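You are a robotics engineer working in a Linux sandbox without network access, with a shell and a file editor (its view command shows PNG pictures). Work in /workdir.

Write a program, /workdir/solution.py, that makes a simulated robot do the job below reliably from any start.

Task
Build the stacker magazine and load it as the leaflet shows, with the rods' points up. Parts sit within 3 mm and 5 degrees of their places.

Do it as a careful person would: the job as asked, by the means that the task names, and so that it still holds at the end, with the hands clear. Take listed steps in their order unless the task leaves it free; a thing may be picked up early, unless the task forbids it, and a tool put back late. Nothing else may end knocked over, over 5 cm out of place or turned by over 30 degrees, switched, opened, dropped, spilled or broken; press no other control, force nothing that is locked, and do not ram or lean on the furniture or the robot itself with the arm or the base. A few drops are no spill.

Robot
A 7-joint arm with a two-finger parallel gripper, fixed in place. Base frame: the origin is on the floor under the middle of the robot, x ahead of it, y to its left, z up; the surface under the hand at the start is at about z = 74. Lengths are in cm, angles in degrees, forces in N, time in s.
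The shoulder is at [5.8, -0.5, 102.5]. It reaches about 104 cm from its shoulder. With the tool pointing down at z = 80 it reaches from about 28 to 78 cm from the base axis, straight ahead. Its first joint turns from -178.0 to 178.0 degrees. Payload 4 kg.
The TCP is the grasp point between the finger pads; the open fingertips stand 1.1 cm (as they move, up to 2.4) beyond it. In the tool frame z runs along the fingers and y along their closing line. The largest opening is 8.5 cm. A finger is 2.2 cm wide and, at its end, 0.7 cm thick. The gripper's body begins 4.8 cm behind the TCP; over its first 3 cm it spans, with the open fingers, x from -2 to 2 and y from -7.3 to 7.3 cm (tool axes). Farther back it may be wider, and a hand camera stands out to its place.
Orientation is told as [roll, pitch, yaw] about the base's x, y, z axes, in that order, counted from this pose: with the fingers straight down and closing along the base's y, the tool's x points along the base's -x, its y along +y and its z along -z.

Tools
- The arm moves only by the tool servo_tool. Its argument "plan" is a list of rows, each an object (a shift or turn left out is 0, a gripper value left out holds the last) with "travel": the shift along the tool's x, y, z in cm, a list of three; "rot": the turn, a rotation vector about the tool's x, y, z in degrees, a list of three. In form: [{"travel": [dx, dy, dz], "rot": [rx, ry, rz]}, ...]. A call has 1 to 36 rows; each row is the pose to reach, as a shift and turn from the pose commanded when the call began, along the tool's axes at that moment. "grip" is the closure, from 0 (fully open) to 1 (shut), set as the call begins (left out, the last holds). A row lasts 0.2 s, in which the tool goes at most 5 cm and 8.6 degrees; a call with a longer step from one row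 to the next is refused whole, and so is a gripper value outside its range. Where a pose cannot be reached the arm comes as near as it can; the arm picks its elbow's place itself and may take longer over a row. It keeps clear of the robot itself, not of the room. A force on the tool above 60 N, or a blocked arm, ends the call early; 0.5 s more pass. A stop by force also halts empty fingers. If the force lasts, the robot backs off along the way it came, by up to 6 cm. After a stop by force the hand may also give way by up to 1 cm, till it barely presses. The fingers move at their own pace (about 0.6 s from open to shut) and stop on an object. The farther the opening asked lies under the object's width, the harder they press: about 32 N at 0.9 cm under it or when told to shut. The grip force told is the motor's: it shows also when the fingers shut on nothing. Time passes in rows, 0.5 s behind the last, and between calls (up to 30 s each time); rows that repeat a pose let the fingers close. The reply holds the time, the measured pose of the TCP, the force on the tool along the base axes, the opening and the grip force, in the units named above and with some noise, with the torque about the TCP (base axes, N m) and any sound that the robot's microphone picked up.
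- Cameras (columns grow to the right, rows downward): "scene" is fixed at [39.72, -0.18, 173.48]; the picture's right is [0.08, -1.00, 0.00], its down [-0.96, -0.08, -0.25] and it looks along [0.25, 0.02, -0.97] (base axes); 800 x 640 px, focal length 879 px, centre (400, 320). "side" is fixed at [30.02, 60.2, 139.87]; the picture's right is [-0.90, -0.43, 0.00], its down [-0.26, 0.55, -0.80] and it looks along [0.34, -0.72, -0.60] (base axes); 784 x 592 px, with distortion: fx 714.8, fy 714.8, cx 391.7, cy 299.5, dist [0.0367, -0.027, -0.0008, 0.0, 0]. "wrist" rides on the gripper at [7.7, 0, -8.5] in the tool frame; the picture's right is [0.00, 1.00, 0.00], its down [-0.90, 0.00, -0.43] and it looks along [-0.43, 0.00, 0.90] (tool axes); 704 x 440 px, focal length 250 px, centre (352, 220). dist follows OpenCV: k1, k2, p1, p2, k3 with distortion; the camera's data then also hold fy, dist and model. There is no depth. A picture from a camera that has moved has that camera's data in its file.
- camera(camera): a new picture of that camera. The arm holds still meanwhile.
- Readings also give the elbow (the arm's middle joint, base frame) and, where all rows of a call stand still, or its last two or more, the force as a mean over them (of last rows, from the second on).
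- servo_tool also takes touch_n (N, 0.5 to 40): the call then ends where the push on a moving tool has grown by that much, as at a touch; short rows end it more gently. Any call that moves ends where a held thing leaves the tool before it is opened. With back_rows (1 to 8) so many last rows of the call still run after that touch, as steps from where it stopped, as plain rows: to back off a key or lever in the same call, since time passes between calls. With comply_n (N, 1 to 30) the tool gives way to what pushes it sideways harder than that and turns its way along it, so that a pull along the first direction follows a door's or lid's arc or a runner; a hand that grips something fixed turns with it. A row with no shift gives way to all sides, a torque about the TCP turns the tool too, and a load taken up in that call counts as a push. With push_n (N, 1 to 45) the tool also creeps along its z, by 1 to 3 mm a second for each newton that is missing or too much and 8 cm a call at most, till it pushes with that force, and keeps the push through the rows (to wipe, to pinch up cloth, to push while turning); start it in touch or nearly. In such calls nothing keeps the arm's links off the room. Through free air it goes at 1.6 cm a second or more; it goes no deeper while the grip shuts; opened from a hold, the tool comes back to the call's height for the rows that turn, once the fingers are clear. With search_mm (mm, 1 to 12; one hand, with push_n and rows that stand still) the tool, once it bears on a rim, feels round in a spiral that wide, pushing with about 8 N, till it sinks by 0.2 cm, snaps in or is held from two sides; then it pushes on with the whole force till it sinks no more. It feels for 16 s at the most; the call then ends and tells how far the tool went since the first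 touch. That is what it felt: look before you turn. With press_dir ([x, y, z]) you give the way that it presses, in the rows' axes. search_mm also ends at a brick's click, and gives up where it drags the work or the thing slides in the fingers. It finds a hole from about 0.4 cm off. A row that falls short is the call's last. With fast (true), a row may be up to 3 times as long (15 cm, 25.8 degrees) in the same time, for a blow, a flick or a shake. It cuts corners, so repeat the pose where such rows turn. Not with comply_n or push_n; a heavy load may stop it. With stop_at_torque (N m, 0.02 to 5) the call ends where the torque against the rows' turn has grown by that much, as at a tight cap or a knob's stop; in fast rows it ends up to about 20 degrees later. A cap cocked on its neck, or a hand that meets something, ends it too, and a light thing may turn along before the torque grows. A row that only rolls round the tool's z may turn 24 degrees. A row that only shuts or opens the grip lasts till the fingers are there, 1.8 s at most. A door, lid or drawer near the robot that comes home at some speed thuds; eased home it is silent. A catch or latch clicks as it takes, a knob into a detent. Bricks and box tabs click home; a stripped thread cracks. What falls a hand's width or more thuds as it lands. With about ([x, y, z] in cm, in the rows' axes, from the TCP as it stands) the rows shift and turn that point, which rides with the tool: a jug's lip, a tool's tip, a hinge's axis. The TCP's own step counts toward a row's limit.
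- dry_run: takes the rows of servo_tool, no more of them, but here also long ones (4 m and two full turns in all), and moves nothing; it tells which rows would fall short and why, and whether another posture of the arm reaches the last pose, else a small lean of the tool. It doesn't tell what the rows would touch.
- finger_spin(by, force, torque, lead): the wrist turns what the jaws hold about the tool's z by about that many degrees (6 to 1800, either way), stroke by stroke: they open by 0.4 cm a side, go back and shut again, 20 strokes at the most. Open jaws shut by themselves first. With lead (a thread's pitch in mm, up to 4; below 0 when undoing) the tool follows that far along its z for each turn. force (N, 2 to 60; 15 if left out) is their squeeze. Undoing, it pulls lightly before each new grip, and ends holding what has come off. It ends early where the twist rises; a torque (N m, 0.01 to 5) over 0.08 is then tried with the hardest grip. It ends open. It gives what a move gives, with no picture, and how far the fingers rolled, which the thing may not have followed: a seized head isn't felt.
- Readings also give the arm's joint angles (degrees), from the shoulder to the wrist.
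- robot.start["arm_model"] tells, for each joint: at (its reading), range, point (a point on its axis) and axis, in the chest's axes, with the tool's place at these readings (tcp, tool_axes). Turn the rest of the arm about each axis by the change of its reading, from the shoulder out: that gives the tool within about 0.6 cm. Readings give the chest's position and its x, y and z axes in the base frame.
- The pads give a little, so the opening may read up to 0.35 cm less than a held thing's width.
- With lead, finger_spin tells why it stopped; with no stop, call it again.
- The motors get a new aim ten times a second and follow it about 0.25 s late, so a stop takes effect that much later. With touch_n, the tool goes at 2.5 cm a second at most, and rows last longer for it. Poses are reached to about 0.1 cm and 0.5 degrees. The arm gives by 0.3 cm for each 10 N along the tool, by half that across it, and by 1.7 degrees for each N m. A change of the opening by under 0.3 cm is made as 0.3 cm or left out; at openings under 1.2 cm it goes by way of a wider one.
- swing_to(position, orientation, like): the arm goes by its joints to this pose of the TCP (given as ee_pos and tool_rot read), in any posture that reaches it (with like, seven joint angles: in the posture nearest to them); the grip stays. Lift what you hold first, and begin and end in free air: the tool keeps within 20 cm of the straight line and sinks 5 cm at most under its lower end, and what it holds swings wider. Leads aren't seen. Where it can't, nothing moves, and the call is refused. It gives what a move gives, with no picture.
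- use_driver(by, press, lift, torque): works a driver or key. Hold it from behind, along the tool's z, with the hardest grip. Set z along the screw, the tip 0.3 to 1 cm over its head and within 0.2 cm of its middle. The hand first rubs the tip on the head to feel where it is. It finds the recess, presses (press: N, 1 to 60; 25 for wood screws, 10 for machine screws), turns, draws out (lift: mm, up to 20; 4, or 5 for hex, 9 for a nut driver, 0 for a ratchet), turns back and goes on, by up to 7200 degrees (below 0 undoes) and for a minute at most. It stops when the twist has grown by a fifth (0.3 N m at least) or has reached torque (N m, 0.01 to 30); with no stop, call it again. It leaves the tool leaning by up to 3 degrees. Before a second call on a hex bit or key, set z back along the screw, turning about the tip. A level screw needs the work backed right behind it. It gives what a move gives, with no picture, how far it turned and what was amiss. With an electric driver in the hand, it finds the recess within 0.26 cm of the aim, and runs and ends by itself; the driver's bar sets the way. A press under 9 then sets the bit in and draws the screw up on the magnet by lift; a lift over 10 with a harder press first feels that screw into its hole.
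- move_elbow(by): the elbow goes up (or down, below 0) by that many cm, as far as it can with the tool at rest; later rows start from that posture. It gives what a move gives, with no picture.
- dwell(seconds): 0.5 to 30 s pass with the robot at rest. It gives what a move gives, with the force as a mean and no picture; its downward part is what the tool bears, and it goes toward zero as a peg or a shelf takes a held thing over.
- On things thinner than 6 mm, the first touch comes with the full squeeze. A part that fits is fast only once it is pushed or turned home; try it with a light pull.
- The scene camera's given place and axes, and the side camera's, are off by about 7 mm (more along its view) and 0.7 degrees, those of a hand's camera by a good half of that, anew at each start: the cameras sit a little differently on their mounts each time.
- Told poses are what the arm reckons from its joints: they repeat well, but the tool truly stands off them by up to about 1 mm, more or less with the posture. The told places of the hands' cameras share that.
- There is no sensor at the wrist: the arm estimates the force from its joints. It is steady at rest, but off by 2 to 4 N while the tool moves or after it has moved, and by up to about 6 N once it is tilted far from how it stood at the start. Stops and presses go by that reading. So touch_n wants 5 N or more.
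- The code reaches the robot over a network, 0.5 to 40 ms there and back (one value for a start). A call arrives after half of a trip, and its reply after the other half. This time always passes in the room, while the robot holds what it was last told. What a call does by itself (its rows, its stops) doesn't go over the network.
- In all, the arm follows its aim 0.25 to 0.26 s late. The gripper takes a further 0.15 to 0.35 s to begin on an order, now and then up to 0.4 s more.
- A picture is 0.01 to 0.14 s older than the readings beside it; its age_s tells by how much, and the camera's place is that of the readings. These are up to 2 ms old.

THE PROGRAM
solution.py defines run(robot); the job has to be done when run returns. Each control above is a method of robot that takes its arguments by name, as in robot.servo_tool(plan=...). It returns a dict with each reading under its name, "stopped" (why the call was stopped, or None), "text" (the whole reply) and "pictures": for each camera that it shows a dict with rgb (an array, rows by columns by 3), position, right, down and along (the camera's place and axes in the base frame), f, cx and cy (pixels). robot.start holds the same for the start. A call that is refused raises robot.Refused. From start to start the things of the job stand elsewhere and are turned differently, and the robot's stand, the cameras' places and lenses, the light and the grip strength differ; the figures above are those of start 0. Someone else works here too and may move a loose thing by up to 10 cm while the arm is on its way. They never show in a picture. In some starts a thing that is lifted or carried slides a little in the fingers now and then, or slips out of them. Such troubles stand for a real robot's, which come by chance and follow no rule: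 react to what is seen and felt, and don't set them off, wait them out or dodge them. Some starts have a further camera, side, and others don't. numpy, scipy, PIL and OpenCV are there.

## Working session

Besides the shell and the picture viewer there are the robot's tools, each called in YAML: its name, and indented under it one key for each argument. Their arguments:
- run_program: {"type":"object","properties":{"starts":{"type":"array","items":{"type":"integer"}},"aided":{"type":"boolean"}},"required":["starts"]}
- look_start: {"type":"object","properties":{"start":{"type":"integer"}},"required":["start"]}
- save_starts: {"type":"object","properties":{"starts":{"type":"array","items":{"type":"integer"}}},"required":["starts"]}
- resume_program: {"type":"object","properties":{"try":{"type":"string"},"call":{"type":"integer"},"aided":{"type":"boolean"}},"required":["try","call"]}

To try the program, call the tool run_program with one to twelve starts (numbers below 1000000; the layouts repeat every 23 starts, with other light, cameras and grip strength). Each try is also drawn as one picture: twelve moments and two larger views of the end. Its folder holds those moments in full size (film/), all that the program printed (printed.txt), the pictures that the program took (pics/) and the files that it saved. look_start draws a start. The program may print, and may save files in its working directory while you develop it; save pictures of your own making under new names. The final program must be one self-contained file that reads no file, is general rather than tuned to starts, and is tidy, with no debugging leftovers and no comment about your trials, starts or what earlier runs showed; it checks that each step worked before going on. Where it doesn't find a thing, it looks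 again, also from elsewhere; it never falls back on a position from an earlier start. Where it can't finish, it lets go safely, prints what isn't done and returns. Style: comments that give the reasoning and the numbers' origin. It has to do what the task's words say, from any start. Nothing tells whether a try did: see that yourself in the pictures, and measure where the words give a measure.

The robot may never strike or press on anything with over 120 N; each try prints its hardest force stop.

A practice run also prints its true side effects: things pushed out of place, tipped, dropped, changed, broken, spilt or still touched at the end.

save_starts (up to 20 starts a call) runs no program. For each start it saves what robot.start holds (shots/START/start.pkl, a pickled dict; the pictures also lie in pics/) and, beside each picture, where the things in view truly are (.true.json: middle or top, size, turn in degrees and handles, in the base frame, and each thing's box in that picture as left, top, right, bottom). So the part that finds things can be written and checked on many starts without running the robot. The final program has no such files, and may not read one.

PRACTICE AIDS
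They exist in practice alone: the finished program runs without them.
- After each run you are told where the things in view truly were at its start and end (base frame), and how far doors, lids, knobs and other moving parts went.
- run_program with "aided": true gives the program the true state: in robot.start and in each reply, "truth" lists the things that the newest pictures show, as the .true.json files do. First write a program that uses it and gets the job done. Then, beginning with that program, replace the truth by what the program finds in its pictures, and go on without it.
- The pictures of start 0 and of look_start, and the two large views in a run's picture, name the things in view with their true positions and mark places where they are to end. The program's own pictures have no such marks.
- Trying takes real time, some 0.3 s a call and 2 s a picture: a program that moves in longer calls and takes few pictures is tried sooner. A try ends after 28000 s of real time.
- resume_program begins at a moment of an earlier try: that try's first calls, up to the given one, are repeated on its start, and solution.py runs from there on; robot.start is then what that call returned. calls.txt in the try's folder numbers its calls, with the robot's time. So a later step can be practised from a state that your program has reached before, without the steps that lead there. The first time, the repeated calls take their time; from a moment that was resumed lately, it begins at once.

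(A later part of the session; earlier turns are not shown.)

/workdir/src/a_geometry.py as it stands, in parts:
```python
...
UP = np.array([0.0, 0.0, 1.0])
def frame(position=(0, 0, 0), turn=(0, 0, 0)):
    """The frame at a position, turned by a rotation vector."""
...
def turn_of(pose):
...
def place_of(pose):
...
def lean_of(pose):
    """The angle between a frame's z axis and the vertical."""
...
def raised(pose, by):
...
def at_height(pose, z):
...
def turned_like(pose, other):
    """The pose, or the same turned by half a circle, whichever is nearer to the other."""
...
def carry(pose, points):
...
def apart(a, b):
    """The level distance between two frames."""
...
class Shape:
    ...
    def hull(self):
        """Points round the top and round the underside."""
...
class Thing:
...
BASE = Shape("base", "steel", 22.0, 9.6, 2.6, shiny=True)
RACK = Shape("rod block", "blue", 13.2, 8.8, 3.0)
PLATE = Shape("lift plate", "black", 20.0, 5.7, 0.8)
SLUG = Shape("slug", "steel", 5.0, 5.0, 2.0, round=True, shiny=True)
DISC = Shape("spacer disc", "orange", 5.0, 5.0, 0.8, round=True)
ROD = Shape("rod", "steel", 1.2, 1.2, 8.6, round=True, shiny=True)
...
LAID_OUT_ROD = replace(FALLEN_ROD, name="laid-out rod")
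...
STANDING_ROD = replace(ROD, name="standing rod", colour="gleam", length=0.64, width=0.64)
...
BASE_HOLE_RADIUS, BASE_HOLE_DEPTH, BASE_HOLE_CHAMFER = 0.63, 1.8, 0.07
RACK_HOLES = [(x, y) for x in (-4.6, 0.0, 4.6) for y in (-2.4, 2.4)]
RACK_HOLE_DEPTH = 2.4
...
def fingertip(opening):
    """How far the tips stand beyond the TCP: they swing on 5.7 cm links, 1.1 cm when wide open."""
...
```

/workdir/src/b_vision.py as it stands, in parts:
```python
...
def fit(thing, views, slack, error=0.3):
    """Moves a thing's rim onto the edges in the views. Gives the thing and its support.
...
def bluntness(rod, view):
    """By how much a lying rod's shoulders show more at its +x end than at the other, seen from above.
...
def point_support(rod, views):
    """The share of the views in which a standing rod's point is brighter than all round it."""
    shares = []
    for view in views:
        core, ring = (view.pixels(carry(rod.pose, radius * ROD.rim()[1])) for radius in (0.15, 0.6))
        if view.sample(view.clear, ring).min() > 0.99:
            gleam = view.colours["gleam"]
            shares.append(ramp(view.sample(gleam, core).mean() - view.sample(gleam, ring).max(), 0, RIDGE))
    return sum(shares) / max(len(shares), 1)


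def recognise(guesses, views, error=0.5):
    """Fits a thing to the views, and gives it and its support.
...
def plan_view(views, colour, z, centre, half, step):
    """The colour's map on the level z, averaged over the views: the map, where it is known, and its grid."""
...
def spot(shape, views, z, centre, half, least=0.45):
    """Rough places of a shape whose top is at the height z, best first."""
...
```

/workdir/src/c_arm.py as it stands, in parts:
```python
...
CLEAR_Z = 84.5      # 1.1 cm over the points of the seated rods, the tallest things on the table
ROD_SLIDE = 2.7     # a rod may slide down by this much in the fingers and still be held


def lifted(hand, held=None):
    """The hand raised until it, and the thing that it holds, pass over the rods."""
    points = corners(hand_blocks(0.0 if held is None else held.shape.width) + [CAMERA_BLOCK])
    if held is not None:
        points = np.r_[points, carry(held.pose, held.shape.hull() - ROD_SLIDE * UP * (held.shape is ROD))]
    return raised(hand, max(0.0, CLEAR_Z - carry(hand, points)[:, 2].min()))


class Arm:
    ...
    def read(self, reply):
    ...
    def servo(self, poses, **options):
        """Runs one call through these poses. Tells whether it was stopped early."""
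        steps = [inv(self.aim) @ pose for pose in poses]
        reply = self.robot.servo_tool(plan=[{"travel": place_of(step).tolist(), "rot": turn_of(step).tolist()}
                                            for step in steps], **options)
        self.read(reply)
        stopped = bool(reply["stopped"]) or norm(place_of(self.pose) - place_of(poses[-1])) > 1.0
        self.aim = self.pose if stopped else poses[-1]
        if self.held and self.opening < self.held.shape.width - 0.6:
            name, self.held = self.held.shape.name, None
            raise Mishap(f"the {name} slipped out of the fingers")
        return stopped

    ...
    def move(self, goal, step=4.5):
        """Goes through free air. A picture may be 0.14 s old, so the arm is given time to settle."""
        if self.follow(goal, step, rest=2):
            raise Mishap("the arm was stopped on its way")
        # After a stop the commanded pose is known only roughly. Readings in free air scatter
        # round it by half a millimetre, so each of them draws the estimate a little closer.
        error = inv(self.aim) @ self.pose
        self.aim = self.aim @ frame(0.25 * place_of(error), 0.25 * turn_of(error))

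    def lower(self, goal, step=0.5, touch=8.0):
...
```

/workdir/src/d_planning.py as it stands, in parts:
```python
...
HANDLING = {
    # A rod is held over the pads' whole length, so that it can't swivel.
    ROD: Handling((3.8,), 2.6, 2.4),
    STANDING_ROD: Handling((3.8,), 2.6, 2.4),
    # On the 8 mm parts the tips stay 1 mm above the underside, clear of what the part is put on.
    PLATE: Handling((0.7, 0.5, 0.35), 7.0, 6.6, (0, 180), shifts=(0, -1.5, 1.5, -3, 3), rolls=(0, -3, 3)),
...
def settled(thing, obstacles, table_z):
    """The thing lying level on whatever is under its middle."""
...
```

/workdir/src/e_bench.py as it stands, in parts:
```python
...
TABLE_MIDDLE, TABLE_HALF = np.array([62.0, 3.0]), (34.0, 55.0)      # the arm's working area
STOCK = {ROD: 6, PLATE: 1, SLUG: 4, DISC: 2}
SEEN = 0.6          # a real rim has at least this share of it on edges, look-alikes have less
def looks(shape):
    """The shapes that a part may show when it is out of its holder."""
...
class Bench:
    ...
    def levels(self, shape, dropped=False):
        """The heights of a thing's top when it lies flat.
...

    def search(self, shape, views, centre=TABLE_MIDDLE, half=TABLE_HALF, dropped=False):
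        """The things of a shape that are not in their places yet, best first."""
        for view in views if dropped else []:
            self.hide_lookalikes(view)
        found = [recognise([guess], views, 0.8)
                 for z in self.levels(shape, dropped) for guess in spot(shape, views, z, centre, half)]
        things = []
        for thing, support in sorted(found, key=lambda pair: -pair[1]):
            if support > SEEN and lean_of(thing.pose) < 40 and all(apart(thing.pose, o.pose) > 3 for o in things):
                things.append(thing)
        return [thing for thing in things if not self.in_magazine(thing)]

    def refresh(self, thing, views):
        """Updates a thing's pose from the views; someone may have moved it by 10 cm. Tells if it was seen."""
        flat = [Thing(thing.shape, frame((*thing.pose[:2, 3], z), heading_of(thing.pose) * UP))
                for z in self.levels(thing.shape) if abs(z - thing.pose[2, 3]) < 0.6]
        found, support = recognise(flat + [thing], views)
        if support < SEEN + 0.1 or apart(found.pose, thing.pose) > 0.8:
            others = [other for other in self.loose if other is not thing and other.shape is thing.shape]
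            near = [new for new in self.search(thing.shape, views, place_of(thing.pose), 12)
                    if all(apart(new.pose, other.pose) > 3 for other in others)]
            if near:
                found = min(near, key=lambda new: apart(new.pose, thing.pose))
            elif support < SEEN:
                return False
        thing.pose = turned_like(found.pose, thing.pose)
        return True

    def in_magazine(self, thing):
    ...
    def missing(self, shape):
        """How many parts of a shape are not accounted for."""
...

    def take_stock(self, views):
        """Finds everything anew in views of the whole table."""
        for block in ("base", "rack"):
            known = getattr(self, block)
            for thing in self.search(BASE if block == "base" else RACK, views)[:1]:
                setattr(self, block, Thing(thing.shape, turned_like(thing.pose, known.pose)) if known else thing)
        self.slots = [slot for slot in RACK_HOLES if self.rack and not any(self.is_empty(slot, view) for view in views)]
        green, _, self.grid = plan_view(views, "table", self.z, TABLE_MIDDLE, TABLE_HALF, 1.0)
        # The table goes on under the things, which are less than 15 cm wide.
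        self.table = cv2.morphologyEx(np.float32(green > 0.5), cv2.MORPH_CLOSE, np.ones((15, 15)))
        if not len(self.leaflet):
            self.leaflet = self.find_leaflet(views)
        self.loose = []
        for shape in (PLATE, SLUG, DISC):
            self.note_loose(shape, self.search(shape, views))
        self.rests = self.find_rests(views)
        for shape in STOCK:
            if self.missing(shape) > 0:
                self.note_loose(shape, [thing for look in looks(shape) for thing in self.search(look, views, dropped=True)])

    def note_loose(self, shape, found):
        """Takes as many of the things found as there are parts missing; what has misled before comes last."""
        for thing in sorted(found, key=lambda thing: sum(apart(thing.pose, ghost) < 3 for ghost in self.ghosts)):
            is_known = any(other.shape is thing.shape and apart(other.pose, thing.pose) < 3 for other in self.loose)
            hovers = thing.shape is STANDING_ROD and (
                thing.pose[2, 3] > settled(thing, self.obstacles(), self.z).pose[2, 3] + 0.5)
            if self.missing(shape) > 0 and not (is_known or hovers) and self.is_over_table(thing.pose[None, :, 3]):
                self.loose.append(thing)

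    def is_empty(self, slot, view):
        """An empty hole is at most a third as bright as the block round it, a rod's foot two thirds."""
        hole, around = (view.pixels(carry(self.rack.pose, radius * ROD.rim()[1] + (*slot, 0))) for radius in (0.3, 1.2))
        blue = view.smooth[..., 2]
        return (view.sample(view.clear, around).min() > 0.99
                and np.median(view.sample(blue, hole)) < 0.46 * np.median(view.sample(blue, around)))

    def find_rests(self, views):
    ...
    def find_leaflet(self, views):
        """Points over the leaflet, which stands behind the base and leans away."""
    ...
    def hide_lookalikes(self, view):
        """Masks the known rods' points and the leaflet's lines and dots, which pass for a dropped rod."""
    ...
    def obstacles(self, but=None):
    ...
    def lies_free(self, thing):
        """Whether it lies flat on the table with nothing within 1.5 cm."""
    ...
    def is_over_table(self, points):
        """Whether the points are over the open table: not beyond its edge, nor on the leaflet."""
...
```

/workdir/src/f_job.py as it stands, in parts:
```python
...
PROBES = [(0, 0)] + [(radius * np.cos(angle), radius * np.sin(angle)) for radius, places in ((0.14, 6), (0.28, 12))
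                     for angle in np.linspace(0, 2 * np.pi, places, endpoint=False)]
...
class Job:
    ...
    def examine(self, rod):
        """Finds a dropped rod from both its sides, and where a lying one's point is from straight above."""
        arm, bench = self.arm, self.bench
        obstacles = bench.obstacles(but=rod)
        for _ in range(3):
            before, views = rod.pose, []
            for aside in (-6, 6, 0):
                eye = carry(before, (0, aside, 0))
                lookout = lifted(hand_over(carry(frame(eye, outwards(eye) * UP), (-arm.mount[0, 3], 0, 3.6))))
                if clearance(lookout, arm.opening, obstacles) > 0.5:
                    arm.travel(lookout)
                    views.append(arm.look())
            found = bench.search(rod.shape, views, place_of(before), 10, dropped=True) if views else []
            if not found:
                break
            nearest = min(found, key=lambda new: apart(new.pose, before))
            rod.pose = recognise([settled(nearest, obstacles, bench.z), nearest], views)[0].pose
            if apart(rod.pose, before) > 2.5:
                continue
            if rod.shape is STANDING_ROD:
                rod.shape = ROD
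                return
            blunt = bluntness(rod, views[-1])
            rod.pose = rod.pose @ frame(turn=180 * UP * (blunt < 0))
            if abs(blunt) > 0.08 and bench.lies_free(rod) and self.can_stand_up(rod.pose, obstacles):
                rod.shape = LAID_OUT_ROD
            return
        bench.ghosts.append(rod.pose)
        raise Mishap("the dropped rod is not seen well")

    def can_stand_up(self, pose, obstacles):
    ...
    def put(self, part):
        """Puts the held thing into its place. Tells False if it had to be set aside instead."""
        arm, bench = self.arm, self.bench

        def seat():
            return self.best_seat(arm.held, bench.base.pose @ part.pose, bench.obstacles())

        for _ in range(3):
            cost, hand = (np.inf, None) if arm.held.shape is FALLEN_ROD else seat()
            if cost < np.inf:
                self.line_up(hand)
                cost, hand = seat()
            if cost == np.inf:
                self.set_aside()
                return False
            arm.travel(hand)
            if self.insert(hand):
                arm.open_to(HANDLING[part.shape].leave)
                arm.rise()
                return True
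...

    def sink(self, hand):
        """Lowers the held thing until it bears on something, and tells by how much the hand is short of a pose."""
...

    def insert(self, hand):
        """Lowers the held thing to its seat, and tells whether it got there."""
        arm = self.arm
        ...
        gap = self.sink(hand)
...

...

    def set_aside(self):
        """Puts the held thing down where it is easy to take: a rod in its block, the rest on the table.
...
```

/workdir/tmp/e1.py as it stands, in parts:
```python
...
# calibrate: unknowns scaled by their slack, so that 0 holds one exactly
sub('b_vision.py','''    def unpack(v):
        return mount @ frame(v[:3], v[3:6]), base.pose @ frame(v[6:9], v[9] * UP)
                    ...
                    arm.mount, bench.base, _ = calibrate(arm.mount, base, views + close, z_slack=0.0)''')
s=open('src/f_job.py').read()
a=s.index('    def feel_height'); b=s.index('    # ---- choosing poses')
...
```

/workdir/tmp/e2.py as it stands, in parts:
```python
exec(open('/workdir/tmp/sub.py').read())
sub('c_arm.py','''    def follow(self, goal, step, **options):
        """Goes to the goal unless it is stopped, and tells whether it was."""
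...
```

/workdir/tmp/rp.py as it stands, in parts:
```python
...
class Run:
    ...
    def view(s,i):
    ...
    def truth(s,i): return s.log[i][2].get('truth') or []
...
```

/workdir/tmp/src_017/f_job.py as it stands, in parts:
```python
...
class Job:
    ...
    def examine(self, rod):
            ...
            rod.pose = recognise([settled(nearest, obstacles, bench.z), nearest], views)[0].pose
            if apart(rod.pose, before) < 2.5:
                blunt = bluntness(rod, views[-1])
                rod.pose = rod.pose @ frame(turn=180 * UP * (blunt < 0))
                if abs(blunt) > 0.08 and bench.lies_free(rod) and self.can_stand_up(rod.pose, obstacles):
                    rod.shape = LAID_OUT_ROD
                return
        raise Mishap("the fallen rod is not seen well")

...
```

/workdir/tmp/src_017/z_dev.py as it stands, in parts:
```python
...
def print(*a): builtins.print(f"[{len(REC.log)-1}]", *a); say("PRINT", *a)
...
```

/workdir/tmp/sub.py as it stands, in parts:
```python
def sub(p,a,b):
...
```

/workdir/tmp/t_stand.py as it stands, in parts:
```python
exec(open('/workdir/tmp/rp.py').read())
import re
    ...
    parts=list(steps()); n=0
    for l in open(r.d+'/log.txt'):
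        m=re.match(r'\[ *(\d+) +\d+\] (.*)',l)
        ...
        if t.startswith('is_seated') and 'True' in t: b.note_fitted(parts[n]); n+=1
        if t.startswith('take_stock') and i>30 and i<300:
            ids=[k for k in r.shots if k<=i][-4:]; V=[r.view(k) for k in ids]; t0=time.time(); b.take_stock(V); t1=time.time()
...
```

View /workdir/tmp/v.png

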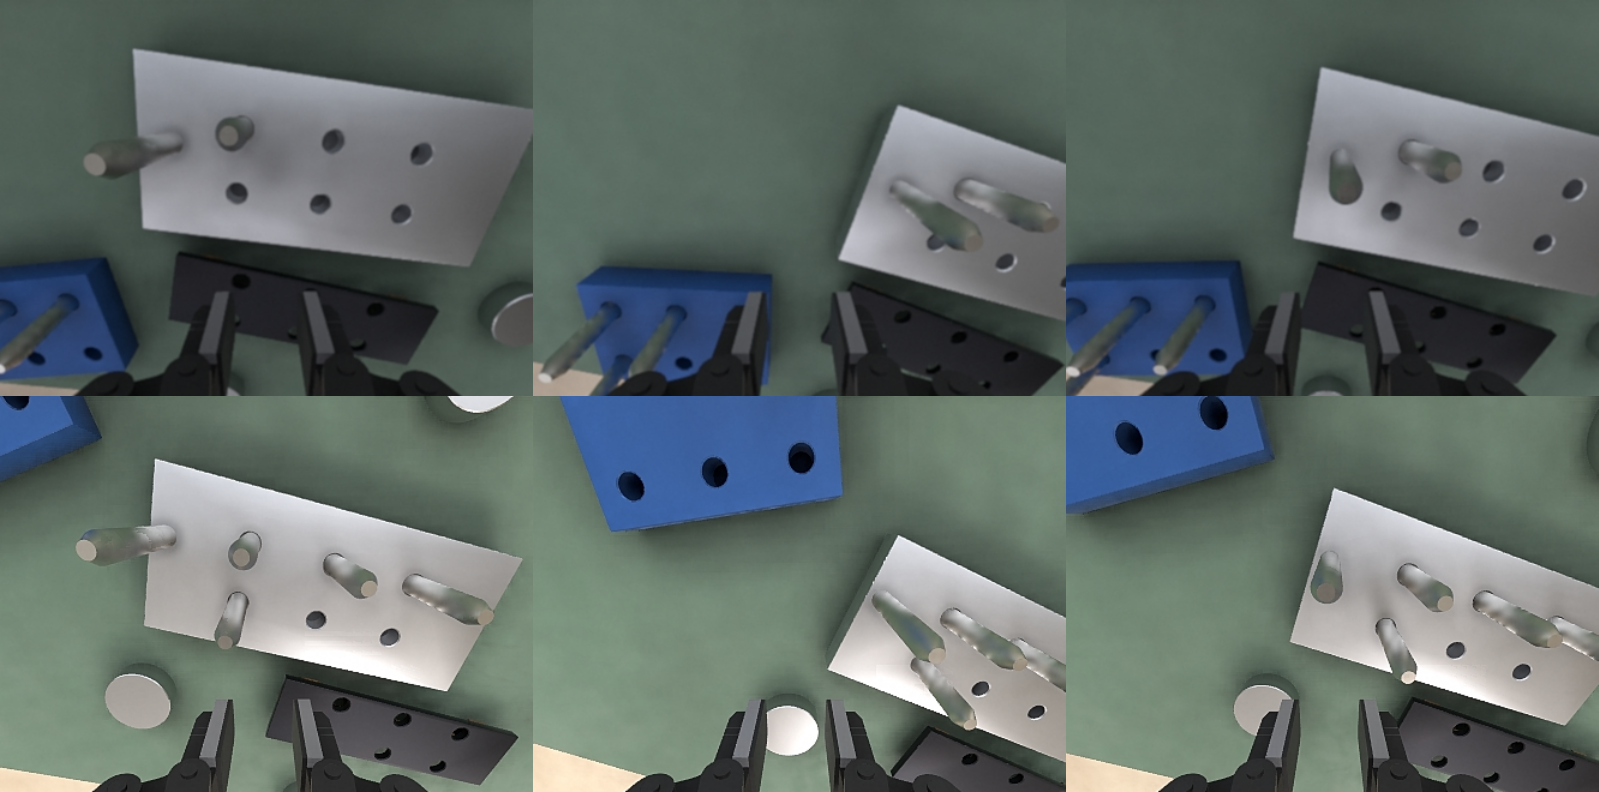

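```bash
cd /workdir && cat > tmp/t_tip2.py <<'E'
exec(open('/workdir/tmp/rp.py').read())
import re
rng=np.random.default_rng(0)
for name in sys.argv[1:]:
    r=Run(name); res=[]; fal=[]
    ends=[int(m[1]) for l in open(r.d+'/log.txt') if (m:=re.match(r'\[ *(\d+) +\d+\] (examine|PRINT the dropped)',l))][:7]
    off=None
    for i in ends:
        ids=[k for k in r.shots if k<=i][-3:]; V=[r.view(k) for k in ids]
        tr={tuple(t['centre']) for k in ids for t in r.truth(k) if t['name'].endswith('rod') and t['tilt']<2}
        eye=place_of(V[-1].camera)
        for c in tr:
            if norm(np.array(c[:2])-eye[:2])>7: continue
            p=np.array(c)+(0.05,0.05,4.33)
            line=[]
            for col,w in (('steel',.64),('steel',.58),('gleam',.64)):
                sh=replace(STANDING_ROD,colour=col,width=w,length=w); o=[]
                for k in range(3):
                    a=rng.uniform(0,6.28); t,s=fit(Thing(sh,frame(p+0.15*np.array([np.cos(a),np.sin(a),0]))),V,(1,1,0,0,0,0),0.2); o.append((norm(place_of(t.pose)-p),s))
                f=[fit(Thing(sh,frame(p+(*rng.uniform(-4,4,2),rng.choice([-2.6,-.8,1.8])))),V,(1,1,0,0,0,0),0.2)[1] for k in range(6)]
                line.append(f"{np.max(o,0)[0]:.2f} {np.min(o,0)[1]:.2f} f{max(f):.2f}")
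            print(name,i,c,' | '.join(line),flush=True)
E
timeout 570 python tmp/t_tip2.py 018_start3 018_start10 017_start20 017_start9 017_start2
```

```text
018_start3 154 (63.7, 21.3, 78.9) 0.01 0.76 f0.08 | 0.04 0.58 f0.15 | 0.01 0.76 f0.20
018_start3 244 (76.3, 10.2, 79.1) 0.07 0.83 f0.05 | 0.06 0.52 f0.12 | 0.06 0.60 f0.18
018_start3 244 (75.1, 14.1, 80.9) 0.05 0.49 f0.10 | 0.07 0.35 f0.12 | 0.05 0.41 f0.17
018_start3 264 (76.3, 10.2, 79.1) 0.09 0.86 f0.73 | 0.07 0.43 f0.32 | 0.09 0.86 f0.34
018_start3 264 (75.1, 14.1, 80.9) 0.07 0.73 f0.14 | 0.09 0.44 f0.34 | 0.07 0.73 f0.13
018_start3 284 (76.3, 10.2, 79.1) 0.07 0.86 f0.12 | 0.04 0.54 f0.22 | 0.07 0.86 f0.06
018_start3 284 (75.1, 14.1, 80.9) 0.07 0.85 f0.07 | 0.06 0.48 f0.25 | 0.07 0.85 f0.17
018_start10 115 (62.0, 26.0, 78.3) 0.02 0.87 f0.00 | 0.03 0.59 f0.02 | 0.02 0.87 f0.03
018_start10 199 (66.3, 15.2, 79.1) 0.02 0.65 f0.28 | 0.02 0.44 f0.13 | 0.03 0.68 f0.34
018_start10 199 (65.6, 20.0, 80.9) 0.06 0.47 f0.17 | 0.04 0.53 f0.13 | 0.07 0.49 f0.06
018_start10 219 (66.3, 15.2, 79.1) 0.04 0.65 f0.06 | 0.03 0.54 f0.28 | 0.04 0.65 f0.28
018_start10 219 (65.6, 20.0, 80.9) 0.03 0.66 f0.26 | 0.05 0.51 f0.03 | 0.03 0.66 f0.18
018_start10 219 (62.7, 15.2, 79.1) 0.06 0.58 f0.17 | 0.03 0.37 f0.30 | 0.07 0.74 f0.24
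018_start10 259 (66.3, 15.2, 79.1) 0.02 0.70 f0.25 | 0.02 0.53 f0.21 | 0.02 0.73 f0.28
018_start10 259 (65.6, 20.0, 80.9) 0.07 0.67 f0.11 | 0.05 0.50 f0.19 | 0.07 0.58 f0.13
018_start10 279 (66.3, 15.2, 79.1) 0.01 0.75 f0.26 | 0.02 0.49 f0.31 | 0.02 0.88 f0.28
018_start10 279 (65.6, 20.0, 80.9) 0.05 0.64 f0.16 | 0.03 0.51 f0.20 | 0.04 0.64 f0.24
018_start10 279 (62.7, 15.2, 79.1) 0.05 0.81 f0.28 | 0.04 0.63 f0.19 | 0.05 0.83 f0.17
017_start20 246 (66.3, 0.0, 79.1) 0.05 0.88 f0.37 | 0.07 0.58 f0.38 | 0.05 0.86 f0.32
017_start20 246 (62.7, 0.0, 79.1) 0.03 0.93 f0.35 | 0.03 0.70 f0.32 | 0.03 0.93 f0.33
017_start20 246 (62.7, 5.2, 79.1) 0.04 0.95 f0.36 | 0.06 0.72 f0.36 | 0.04 0.95 f0.31
017_start20 246 (66.3, 5.2, 79.1) 0.06 0.83 f0.35 | 0.09 0.51 f0.58 | 0.06 0.50 f0.18
017_start9 96 (61.3, 10.0, 79.1) 0.10 0.95 f0.49 | 0.10 0.52 f0.19 | 0.10 0.95 f0.11
017_start2 168 (56.3, 10.0, 79.1) 0.27 0.37 f0.17 | 0.07 0.53 f0.34 | 0.10 1.00 f0.23
017_start2 168 (56.3, 15.2, 79.1) 0.12 0.86 f0.50 | 0.14 0.48 f0.34 | 0.12 0.86 f0.25
```

```bash
cd /workdir && python tmp/c.py 018_start3 34 71 | cut -c1-200 | sed 's/servo_tool//; s/array//g'; echo; python tmp/c.py 018_start10 35 47 | cut -c1-200 | sed 's/servo_tool//; s/array//g'
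```

```text
34 camera
35  {} (3, ([ 0.04, -0.  , -0.01]), ([ 0., -0.,  0.])) -> 57.6 [76.22, 10.22, 94.6] [0.6, 10.0, -164.9] F [0.7, -1.2, -0.8] w 1.21 28.4 
36  {'touch_n': 8.0} (36, ([-1.54, -0.07,  8.69]), ([0., 0., 0.])) -> 65.3 [76.23, 10.26, 85.8] [0.6, 10.0, -164.9] F [-0.1, -0.7, -0.6] w 1.21 28.8 
37  {'touch_n': 8.0} (15, ([-0.64, -0.03,  3.62]), ([0., 0., 0.])) -> 67.5 [76.36, 10.28, 84.8] [0.6, 10.1, -164.8] F [-1.1, -0.2, 0.2] w 1.21 27.9 stopped in row 8: the force on t
38  {'touch_n': 8.0} (14, ([-0.46, -0.02,  2.6 ]), ([-0., -0.,  0.])) -> 69.3 [76.31, 10.25, 84.79] [0.4, 10.4, -164.9] F [0.6, -1.1, -1.2] w 1.21 27.8 stopped in row 6: the force 
39  {} (3, ([ 0.49,  0.02, -2.76]), ([-0., -0.,  0.])) -> 70.5 [76.21, 10.26, 87.59] [0.3, 10.0, -164.9] F [-0.2, -0.8, -2.2] w 1.21 28.3 
40  {} (3, ([0.66, 0.19, 0.12]), ([-0.,  0.,  0.])) -> 71.6 [76.89, 10.29, 87.56] [0.3, 9.9, -164.9] F [-1.5, -0.8, -1.1] w 1.21 27.4 
41  {'touch_n': 8.0} (22, ([-0.94, -0.01,  5.34]), ([-0.,  0.,  0.])) -> 73.7 [76.92, 10.22, 86.56] [0.4, 10.1, -164.9] F [-0.4, -0.4, 0.2] w 1.21 28.1 stopped in row 8: the force 
42  {'touch_n': 8.0} (23, ([-0.77, -0.03,  4.33]), ([-0., -0.,  0.])) -> 75.4 [76.97, 10.26, 86.56] [0.5, 10.6, -164.9] F [-0.2, -0.6, -0.4] w 1.17 26.9 stopped in row 6: the force
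43  {} (3, ([ 0.07,  0.  , -0.39]), ([-0., -0.,  0.])) -> 76.5 [76.89, 10.21, 86.91] [0.1, 10.2, -165.0] F [-0.9, -0.2, -1.8] w 1.17 28.1 
44  {} (3, ([-0.66, -0.18, -0.13]), ([-0.1, -0. ,  0. ])) -> 77.6 [76.15, 10.29, 86.92] [0.4, 9.8, -164.8] F [0.2, -0.4, -0.6] w 1.17 27.7 
45  {'touch_n': 8.0} (20, ([-0.82, -0.01,  4.72]), ([-0. ,  0.1,  0.1])) -> 79.4 [76.32, 10.26, 86.52] [0.4, 10.4, -164.9] F [0.5, 0.9, 1.8] w 1.17 28.0 stopped in row 6: the force
46  {'touch_n': 8.0} (22, ([-0.76, -0.03,  4.29]), ([-0., -0., -0.])) -> 81.1 [76.28, 10.26, 86.52] [0.4, 10.7, -164.9] F [-0.4, 0.7, 0.2] w 1.17 27.9 stopped in row 6: the force o
47  {} (3, ([ 0.08,  0.  , -0.43]), ([-0., -0.,  0.])) -> 82.2 [76.23, 10.24, 86.94] [0.4, 10.0, -164.9] F [0.2, 1.6, -2.4] w 1.17 27.6 
48  {} (3, ([0.13, 0.04, 0.02]), ([-0.,  0.,  0.])) -> 83.3 [76.36, 10.27, 86.91] [0.4, 10.0, -164.9] F [0.1, 0.8, -0.6] w 1.17 27.8 
49  {'touch_n': 8.0} (20, ([-0.84, -0.02,  4.71]), ([-0.,  0.,  0.])) -> 85.1 [76.42, 10.22, 86.52] [0.3, 10.5, -165.0] F [0.3, 0.4, 0.1] w 1.17 28.6 stopped in row 6: the force on
50  {'touch_n': 8.0} (22, ([-0.76, -0.03,  4.29]), ([-0., -0.,  0.])) -> 86.8 [76.47, 10.24, 86.5] [0.4, 10.5, -164.9] F [0.4, -0.6, 0.1] w 1.17 27.7 stopped in row 6: the force on
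51  {} (3, ([ 0.08,  0.  , -0.45]), ([-0., -0.,  0.])) -> 87.9 [76.44, 10.21, 86.87] [0.4, 10.0, -165.0] F [-0.4, 0.4, -0.8] w 1.17 27.8 
52  {} (3, ([-0.05, -0.14, -0.03]), ([-0.,  0.,  0.])) -> 89.0 [76.3, 10.41, 86.95] [0.4, 10.0, -165.0] F [0.3, 0.3, 0.0] w 1.17 27.9 
53  {'touch_n': 8.0} (20, ([-0.85, -0.01,  4.72]), ([-0.,  0.,  0.])) -> 90.8 [76.39, 10.35, 86.49] [0.3, 10.6, -165.0] F [-0.4, 0.9, 0.9] w 1.21 27.8 stopped in row 7: the force o
54  {'touch_n': 8.0} (22, ([-0.76, -0.03,  4.26]), ([-0., -0., -0.])) -> 92.5 [76.42, 10.4, 86.48] [0.3, 10.5, -165.0] F [0.0, 1.4, 1.3] w 1.21 27.4 stopped in row 6: the force on 
55  {} (3, ([ 0.08,  0.  , -0.47]), ([-0., -0.,  0.])) -> 93.7 [76.37, 10.39, 86.9] [0.3, 10.4, -165.0] F [0.4, 1.2, -2.2] w 1.21 27.3 
56  {} (3, ([-0.15, -0.03, -0.04]), ([-0. , -0.1,  0. ])) -> 94.8 [76.23, 10.36, 86.98] [0.3, 10.4, -165.0] F [0.7, 0.9, -2.2] w 1.21 28.0 
57  {'touch_n': 8.0} (20, ([-0.87, -0.03,  4.73]), ([-0. , -0.1,  0. ])) -> 96.5 [76.25, 10.44, 86.46] [0.7, 10.4, -164.9] F [-0.1, -0.5, -0.1] w 1.17 27.2 stopped in row 6: the fo
58  {'touch_n': 8.0} (22, ([-0.75, -0.03,  4.23]), ([-0., -0.,  0.])) -> 98.3 [76.3, 10.4, 86.43] [0.2, 10.6, -165.1] F [1.4, 0.4, 0.3] w 1.21 27.6 stopped in row 6: the force on t
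59  {} (3, ([ 0.09,  0.  , -0.52]), ([-0., -0.,  0.])) -> 99.4 [76.23, 10.44, 86.92] [0.5, 10.2, -165.0] F [0.9, -0.4, -2.0] w 1.21 27.9 
60  {} (3, ([-0.12,  0.12, -0.03]), ([ 0., -0.,  0.])) -> 100.5 [76.11, 10.23, 87.0] [0.5, 10.2, -165.0] F [0.3, -0.5, -1.4] w 1.21 27.8 
61  {'touch_n': 8.0} (20, ([-0.85, -0.03,  4.73]), ([ 0., -0.,  0.])) -> 102.4 [76.14, 10.27, 86.37] [0.5, 10.6, -165.0] F [1.5, -0.4, 0.6] w 1.21 27.5 stopped in row 7: the force 
62  {'touch_n': 8.0} (22, ([-0.74, -0.03,  4.15]), ([-0., -0.,  0.])) -> 104.3 [76.37, 10.36, 86.27] [0.5, 10.3, -164.9] F [1.0, -0.3, 0.1] w 1.17 27.4 stopped in row 7: the force 
63  {} (3, ([ 0.12,  0.  , -0.68]), ([-0., -0.,  0.])) -> 105.4 [76.35, 10.37, 86.95] [0.5, 10.5, -165.0] F [0.9, 0.3, -1.9] w 1.17 27.7 
64  {} (3, ([-0.04,  0.16, -0.01]), ([ 0. , -0.1,  0. ])) -> 106.5 [76.37, 10.23, 86.91] [0.5, 10.5, -165.0] F [0.7, 0.3, -2.0] w 1.17 27.9 
65  {'touch_n': 8.0} (20, ([-0.91, -0.01,  4.7 ]), ([ 0. , -0.1,  0. ])) -> 108.5 [76.5, 10.26, 86.12] [0.5, 10.4, -164.9] F [-0.6, -0.3, -0.5] w 1.21 27.4 stopped in row 7: the fo
66  {'touch_n': 8.0} (20, ([-0.69, -0.03,  3.9 ]), ([-0., -0.,  0.])) -> 110.3 [76.71, 10.29, 86.01] [0.5, 11.1, -165.0] F [-1.4, -0.5, 0.3] w 1.21 27.5 stopped in row 7: the force
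67  {} (3, ([ 0.17,  0.01, -0.94]), ([-0., -0.,  0.])) -> 111.5 [76.71, 10.27, 86.99] [0.5, 11.2, -165.0] F [-0.8, 1.1, -1.0] w 1.21 27.6 
68  {} (3, ([-0.01,  0.05,  0.01]), ([ 0. , -0.3,  0. ])) -> 112.6 [76.71, 10.28, 86.99] [0.5, 11.2, -165.0] F [-0.8, 1.1, -1.1] w 1.21 27.6 
69  {'touch_n': 8.0} (20, ([-0.98, -0.01,  4.71]), ([ 0. , -0.3,  0. ])) -> 114.8 [76.77, 10.17, 85.87] [0.5, 11.0, -165.0] F [-1.1, 1.2, -1.5] w 1.17 28.4 stopped in row 9: the fo
70  {'touch_n': 8.0} (19, ([-0.65, -0.03,  3.65]), ([-0., -0.,  0.])) -> 119.2 [76.76, 10.27, 82.19] [0.5, 10.5, -165.0] F [1.0, -0.1, -0.1] w 1.17 28.0 
71  {'grip': 0.7176470588235294} (1, ([0., 0., 0.]), ([-0.,  0.,  0.])) -> 120.3 [76.75, 10.27, 82.18] [0.4, 10.5, -165.0] F [0.6, -0.1, -0.7] w 2.42 0.0 

35  {} (3, ([ 0.  , -0.04, -0.  ]), ([ 0.,  0., -0.])) -> 56.9 [66.11, 15.17, 94.68] [0.0, 9.9, -165.2] F [1.0, 0.2, -0.1] w 1.2 32.8 
36  {'touch_n': 8.0} (36, ([-1.52, -0.01,  8.72]), ([ 0., -0., -0.])) -> 64.7 [66.13, 15.18, 85.83] [0.0, 9.8, -165.2] F [1.3, 1.4, 1.1] w 1.2 32.7 
37  {'touch_n': 8.0} (15, ([-0.63, -0.  ,  3.63]), ([ 0., -0., -0.])) -> 66.9 [66.19, 15.18, 84.71] [0.0, 10.0, -165.2] F [2.4, 0.7, 2.1] w 1.2 32.8 stopped in row 9: the force on 
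38  {'touch_n': 8.0} (13, ([-0.44, -0.  ,  2.52]), ([ 0., -0.,  0.])) -> 68.3 [66.22, 15.18, 84.71] [0.0, 9.8, -165.2] F [1.4, 0.2, 1.3] w 1.2 32.6 stopped in row 4: the force on t
39  {} (3, ([ 0.48, -0.  , -2.76]), ([ 0., -0., -0.])) -> 69.4 [66.12, 15.2, 87.51] [0.0, 9.9, -165.2] F [1.0, 0.4, 2.0] w 1.2 32.5 
40  {} (3, ([0.67, 0.18, 0.12]), ([ 0., -0., -0.])) -> 70.5 [66.83, 15.23, 87.51] [0.0, 9.9, -165.2] F [0.2, 0.6, 0.7] w 1.2 32.9 
41  {'touch_n': 8.0} (22, ([-0.93,  0.  ,  5.28]), ([ 0., -0., -0.])) -> 72.6 [66.84, 15.24, 86.51] [0.0, 9.8, -165.2] F [1.1, -0.7, 1.1] w 1.2 32.6 stopped in row 8: the force on 
42  {'touch_n': 8.0} (22, ([-0.75,  0.  ,  4.3 ]), ([ 0., -0.,  0.])) -> 74.2 [66.86, 15.25, 86.51] [0.0, 10.4, -165.2] F [1.2, -0.4, 0.5] w 1.2 32.6 stopped in row 5: the force on
43  {} (3, ([ 0.07, -0.  , -0.39]), ([ 0., -0., -0.])) -> 75.3 [66.86, 15.23, 86.89] [0.0, 10.3, -165.2] F [1.0, -0.5, 0.9] w 1.2 32.7 
44  {} (3, ([-0.68, -0.18, -0.12]), ([ 0. , -0.1, -0. ])) -> 76.4 [66.14, 15.17, 86.93] [0.0, 10.0, -164.8] F [1.7, 1.7, 0.6] w 1.2 32.9 
45  {'touch_n': 8.0} (20, ([-0.83, -0.01,  4.69]), ([-0. , -0. ,  0.1])) -> 79.5 [66.19, 15.22, 84.71] [0.0, 10.1, -164.8] F [0.1, -1.1, 2.9] w 1.2 32.8 stopped in row 13: the forc
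46  {'touch_n': 8.0} (13, ([-0.44, -0.  ,  2.52]), ([ 0., -0., -0.])) -> 80.8 [66.22, 15.22, 84.71] [0.0, 10.1, -164.8] F [-1.1, -0.5, 4.5] w 1.2 32.7 stopped in row 4: the force o
47  {'grip': 0.7176470588235294} (1, ([ 0., -0.,  0.]), ([ 0., -0., -0.])) -> 82.0 [66.09, 15.2, 84.69] [0.0, 10.1, -164.8] F [-1.4, -1.0, 2.9] w 2.37 0.0 
```

```bash
cd /workdir && python - <<'E'
exec(open('/workdir/tmp/rp.py').read())
ims=[]
for name,i in (('017_start15',224),('018_start3',34),('018_start3',183),('018_start10',63),('018_start10',143),('018_start10',123)):
    r=Run(name); v=r.view(i); im=v.rgb.copy(); im[...,0]+=40*(1-v.clear)
    ims.append(cv2.resize(im[180:400,272:432],None,fx=3,fy=3))
cv2.imwrite('/workdir/tmp/v.png',np.vstack([np.hstack(ims[:3]),np.hstack(ims[3:])]).clip(0,255).astype(np.uint8)[...,::-1])
E
sed -n 165,185p tmp/src_013/f_job.py
```

```text
        arm.move(raised(arm.aim, 3.0), step=1.0)

    # ---- putting

    def check_hold(self, view):
        """Updates the held thing's pose in the hand, in case that it has slid."""
        held = self.arm.held
        guess = Thing(ROD_TIP if held.shape is ROD else held.shape, view.hand @ held.pose)
        if held.shape is ROD:
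            found, support = fit(guess, [view], (0.3, 0.3, 0, 0, 0, 0), 0.25)
        else:
            found, support = recognise([guess], [view])
            if support > SEEN:
                held.pose = inv(view.hand) @ found.pose
        return support, place_of(inv(view.hand) @ found.pose)

    def line_up(self, hand):
        """Looks at the held thing and at the base, from above the seat or as near as both show."""
        arm, bench = self.arm, self.bench
        # A slug or a disc hides the base's one end, so the other has to be in the picture.
        # The plate hides all that is under it.
```

View /workdir/tmp/v.png

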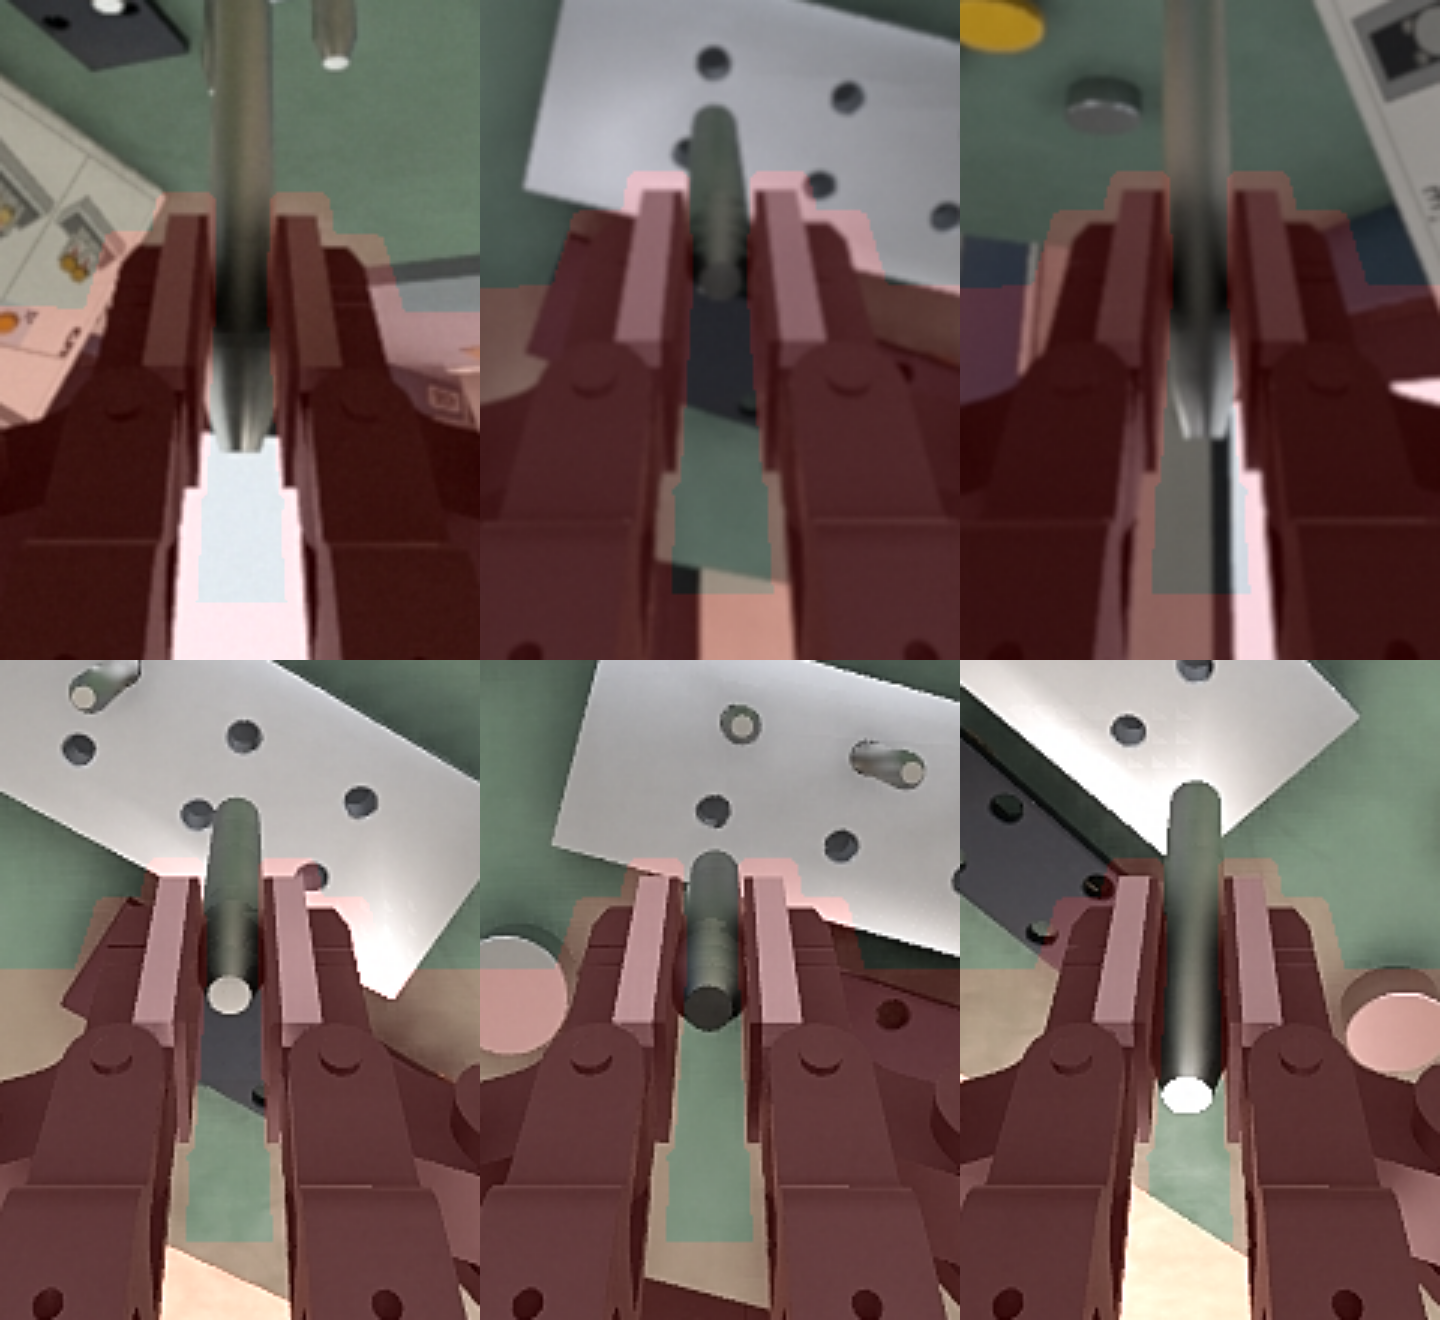

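```bash
cd /workdir && python - <<'E'
exec(open('/workdir/tmp/sub.py').read())
s=open('src/f_job.py').read()
a=s.index('    def insert(self, hand):'); b=s.index('    def set_aside(self):')
s=s[:a]+'''    def insert(self, hand, depth=BASE_HOLE_DEPTH):
        """Lowers the held thing to its seat, and tells whether it got there."""
        arm = self.arm
        gap = self.sink(hand)
        if arm.held.shape is not ROD:
            return gap < 0.35
        # A rod that misses its hole stops short by the hole's depth. If it stops elsewhere, it is
        # in, and has slid down in the fingers by that much.
        if not -0.7 < gap - depth < 0.4:
            return gap < HANDLING[ROD].depths[0]

        def probe(shift, start):
            goal = frame((*shift, 0)) @ hand
            arm.move(at_height(arm.aim, hand[2, 3] + start))
            arm.move(raised(goal, start))
            return self.sink(goal)

        # It may still be either. So its foot feels for the top beside the hole, and then for the
        # place where it sinks in from there.
        top = probe((0.7, 0), gap + depth + 0.4)
        return any(probe(shift, top + 0.4) < top - 1.1 for shift in PROBES)

'''+s[b:]
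open('src/f_job.py','w').write(s)
sub('f_job.py','''            self.insert(hand)
''','''            self.insert(hand, RACK_HOLE_DEPTH)
''')
sub('f_job.py','''            found = bench.search(rod.shape, views, place_of(before), 10, dropped=True) if views else []
''','''            if views and rod.shape is STANDING_ROD:
                # So near, its point mirrors the hand and is dull. But its edge shows, on half its rim or more.
                point, support = fit(rod, views, (1, 1, 0.1, 0, 0, 0))
                if support < 0.45:
                    break
                rod.shape, rod.pose = ROD, point.pose
                return
            found = bench.search(rod.shape, views, place_of(before), 10, dropped=True) if views else []
''')
sub('f_job.py','''            if apart(rod.pose, before) > 2.5:
                continue
            if rod.shape is STANDING_ROD:
                rod.shape = ROD
                return
            blunt = bluntness(rod, views[-1])
            rod.pose = rod.pose @ frame(turn=180 * UP * (blunt < 0))
            if abs(blunt) > 0.08 and bench.lies_free(rod) and self.can_stand_up(rod.pose, obstacles):
                rod.shape = LAID_OUT_ROD
            return
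''','''            if apart(rod.pose, before) < 2.5:
                blunt = bluntness(rod, views[-1])
                rod.pose = rod.pose @ frame(turn=180 * UP * (blunt < 0))
                if abs(blunt) > 0.08 and bench.lies_free(rod) and self.can_stand_up(rod.pose, obstacles):
                    rod.shape = LAID_OUT_ROD
                return
''')
sub('c_arm.py','''ROD_SLIDE = 2.7     # a rod may slide down by this much in the fingers and still be held
''','')
sub('c_arm.py','''        points = np.r_[points, carry(held.pose, held.shape.hull() - ROD_SLIDE * UP * (held.shape is ROD))]''',
'''        # It should pass even if it slides down to the last centimetre of the fingers.
        slide = max(0.0, fingertip(held.shape.width) - held.pose[2, 3] - 1.1)
        points = np.r_[points, carry(held.pose, held.shape.hull() - slide * UP)]''')
sub('c_arm.py','''        # round it by half a millimetre, so each of them draws the estimate a little closer.
        error = inv(self.aim) @ self.pose
        self.aim = self.aim @ frame(0.25 * place_of(error), 0.25 * turn_of(error))
''','''        # round it by up to 1 mm and 0.4 degrees; each of them draws the estimate a little closer,
        # and at least that close.
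        error = inv(self.aim) @ self.pose
        self.aim = self.aim @ frame(*(miss - np.clip(0.75 * miss, -scatter, scatter)
                                      for miss, scatter in ((place_of(error), 0.1), (turn_of(error), 0.4))))
''')
# bench
s=open('src/e_bench.py').read()
a=s.index('    def search(self'); b=s.index('    def refresh(self')
s=s[:a]+'''    def search(self, shape, views, centre=TABLE_MIDDLE, half=TABLE_HALF, dropped=False):
        """The things of a shape that are not in their places yet, best first."""
        for view in views if dropped else []:
            self.hide_lookalikes(view)
        # A standing rod's point shows in some views only, so an average would lose it.
        batches = [[view] for view in views] if shape is STANDING_ROD else [views]
        found = [recognise([guess], views, 0.8) for z, batch in product(self.levels(shape, dropped), batches)
                 for guess in spot(shape, batch, z, centre, half)]
        things = []
        for thing, support in sorted(found, key=lambda pair: -pair[1]):
            is_new = all(apart(thing.pose, other.pose) > min(3, shape.length) for other in things)
            if support > SEEN and is_new and self.is_possible(thing):
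                things.append(thing)
        return [thing for thing in things if not self.in_magazine(thing)]

    def is_possible(self, thing):
        """Whether a thing can be like that: over the table, lying or leaning, and a standing rod on something."""
        if thing.shape is STANDING_ROD and abs(settled(thing, self.obstacles(), self.z).pose[2, 3] - thing.pose[2, 3]) > 0.4:
            return False
        return lean_of(thing.pose) < 40 and self.is_over_table(thing.pose[None, :, 3])

'''+s[b:]
a=s.index('    def take_stock(self'); b=s.index('    def is_empty(self')
s=s[:a]+'''    def take_stock(self, views):
        """Finds everything anew in views of the whole table."""
        green, _, self.grid = plan_view(views, "table", self.z, TABLE_MIDDLE, TABLE_HALF, 1.0)
        # The table goes on under the things, which are less than 15 cm wide.
        self.table = cv2.morphologyEx(np.float32(green > 0.5), cv2.MORPH_CLOSE, np.ones((15, 15)))
        for block in ("base", "rack"):
            known = getattr(self, block)
            for thing in self.search(BASE if block == "base" else RACK, views)[:1]:
                setattr(self, block, Thing(thing.shape, turned_like(thing.pose, known.pose)) if known else thing)
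        self.slots = [slot for slot in RACK_HOLES if self.rack and not any(self.is_empty(slot, view) for view in views)]
        if not len(self.leaflet):
            self.leaflet = self.find_leaflet(views)
        self.loose = []
        for shape in (PLATE, SLUG, DISC):
            self.note_loose(shape, self.search(shape, views))
        self.rests = self.find_rests(views)
        for shape in STOCK:
            if self.missing(shape) > 0:
                self.note_loose(shape, [thing for look in looks(shape) for thing in self.search(look, views, dropped=True)])

    def note_loose(self, shape, found):
        """Takes as many of the things found as there are parts missing; what has misled before comes last."""
        for thing in sorted(found, key=lambda thing: -min([3, *(apart(thing.pose, ghost) for ghost in self.ghosts)])):
            is_known = any(other.shape is thing.shape and apart(other.pose, thing.pose) < 3 for other in self.loose)
            if self.missing(shape) > 0 and not is_known:
                self.loose.append(thing)

'''+s[b:]
open('src/e_bench.py','w').write(s)
sub('b_vision.py','''    """The share of the views in which a standing rod's point is brighter than all round it."""''',
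'''    """Grows with the share of the views in which a standing rod's point is brighter than all round it.

    Against the bright base it isn't, so one view in two has to be enough.
    """''')
sub('b_vision.py','''    return sum(shares) / max(len(shares), 1)''','''    return np.sqrt(sum(shares) / max(len(shares), 1))''')
E
sed -i 's/i>30 and i<300/i>30 and i<330/' tmp/t_stand.py
(timeout 560 python tmp/t_stand.py 018_start3 > tmp/o1.txt 2>&1 &) ; timeout 560 python tmp/t_stand.py 018_start10; cat tmp/o1.txt
```

```text
018_start10 [0, 0, 0, 0] []
  103 [0, 0, 0, 0] ['standing rod[62.08 25.98 82.6 ] h0.0 l0.0'] TRUE {(62.0, 26.0, 78.3): 0} ALL [] 36s 3s
  187 [0, 0, 0, 0] ['standing rod[65.68 20.08 85.2 ] h0.0 l0.0'] TRUE {(65.6, 20.0, 80.9): 0} ALL [(array([63.78, 11.68, 85.2 ]), np.float32(0.71))] 36s 3s
  207 [0, 0, 0, 0] ['standing rod[65.68 20.08 85.2 ] h0.0 l0.0'] TRUE {(65.6, 20.0, 80.9): 0} ALL [(array([66.58, 21.78, 82.6 ]), np.float32(0.71))] 36s 3s
  227 [0, 0, 0, 0] ['standing rod[65.68 20.08 85.2 ] h0.0 l0.0'] TRUE {(65.6, 20.0, 80.9): 0} ALL [] 36s 3s
  247 [0, 0, 0, 0] ['standing rod[65.68 20.08 85.2 ] h0.0 l0.0'] TRUE {(65.6, 20.0, 80.9): 0} ALL [] 36s 3s
  267 [0, 0, 0, 0] ['standing rod[65.58 19.98 85.2 ] h0.0 l0.0'] TRUE {(65.6, 20.0, 80.9): 0} ALL [(array([66.58, 21.68, 82.6 ]), np.float32(0.71))] 36s 3s
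  287 [0, 0, 0, 0] ['fallen rod[86.18 32.79 77.24] h-99.4 l1.9'] TRUE {(65.6, 20.0, 80.9): 0} ALL [(array([65.68, 20.08, 85.2 ]), np.float32(0.71))] 36s 3s
  307 [0, 0, 0, 0] ['standing rod[65.58 19.98 85.2 ] h0.0 l0.0'] TRUE {(65.6, 20.0, 80.9): 0} ALL [] 35s 3s
  327 [0, 0, 0, 0] ['standing rod[65.68 20.18 85.2 ] h0.0 l0.0'] TRUE {(65.6, 20.0, 80.9): 0} ALL [(array([66.58, 21.68, 82.6 ]), np.float32(0.71))] 35s 3s
018_start3 [0, 0, 0, 0] []
  86 [0, 0, 0, 0] ['fallen rod[74.1   9.57 78.2 ] h-164.5 l0.0'] TRUE {(74.1, 9.5, 77.2): 90} ALL [] 42s 4s
  136 [0, 0, 0, 0] ['fallen rod[72.8  24.04 75.12] h-170.2 l31.5'] TRUE {(69.8, 23.9, 74.6): 90} ALL [] 36s 3s
  232 [0, 0, 0, 0] ['fallen rod[78.04 15.94 77.8 ] h-167.4 l0.0'] TRUE {(75.1, 14.1, 80.9): 0} ALL [(array([75.28, 14.08, 85.2 ]), np.float32(1.0))] 35s 3s
  252 [0, 0, 0, 0] ['standing rod[75.38 14.08 85.2 ] h0.0 l0.0'] TRUE {(75.1, 14.1, 80.9): 0} ALL [] 35s 3s
  272 [0, 0, 0, 0] ['standing rod[75.38 14.08 85.2 ] h0.0 l0.0'] TRUE {(75.1, 14.1, 80.9): 0} ALL [(array([78.48, 16.68, 82.6 ]), np.float32(0.71))] 37s 3s
  292 [0, 0, 0, 0] ['standing rod[75.28 14.08 85.2 ] h0.0 l0.0'] TRUE {(75.1, 14.1, 80.9): 0} ALL [] 37s 3s
  312 [0, 0, 0, 0] ['standing rod[75.48 13.98 85.2 ] h0.0 l0.0'] TRUE {(75.1, 14.1, 80.9): 0} ALL [] 36s 3s
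```

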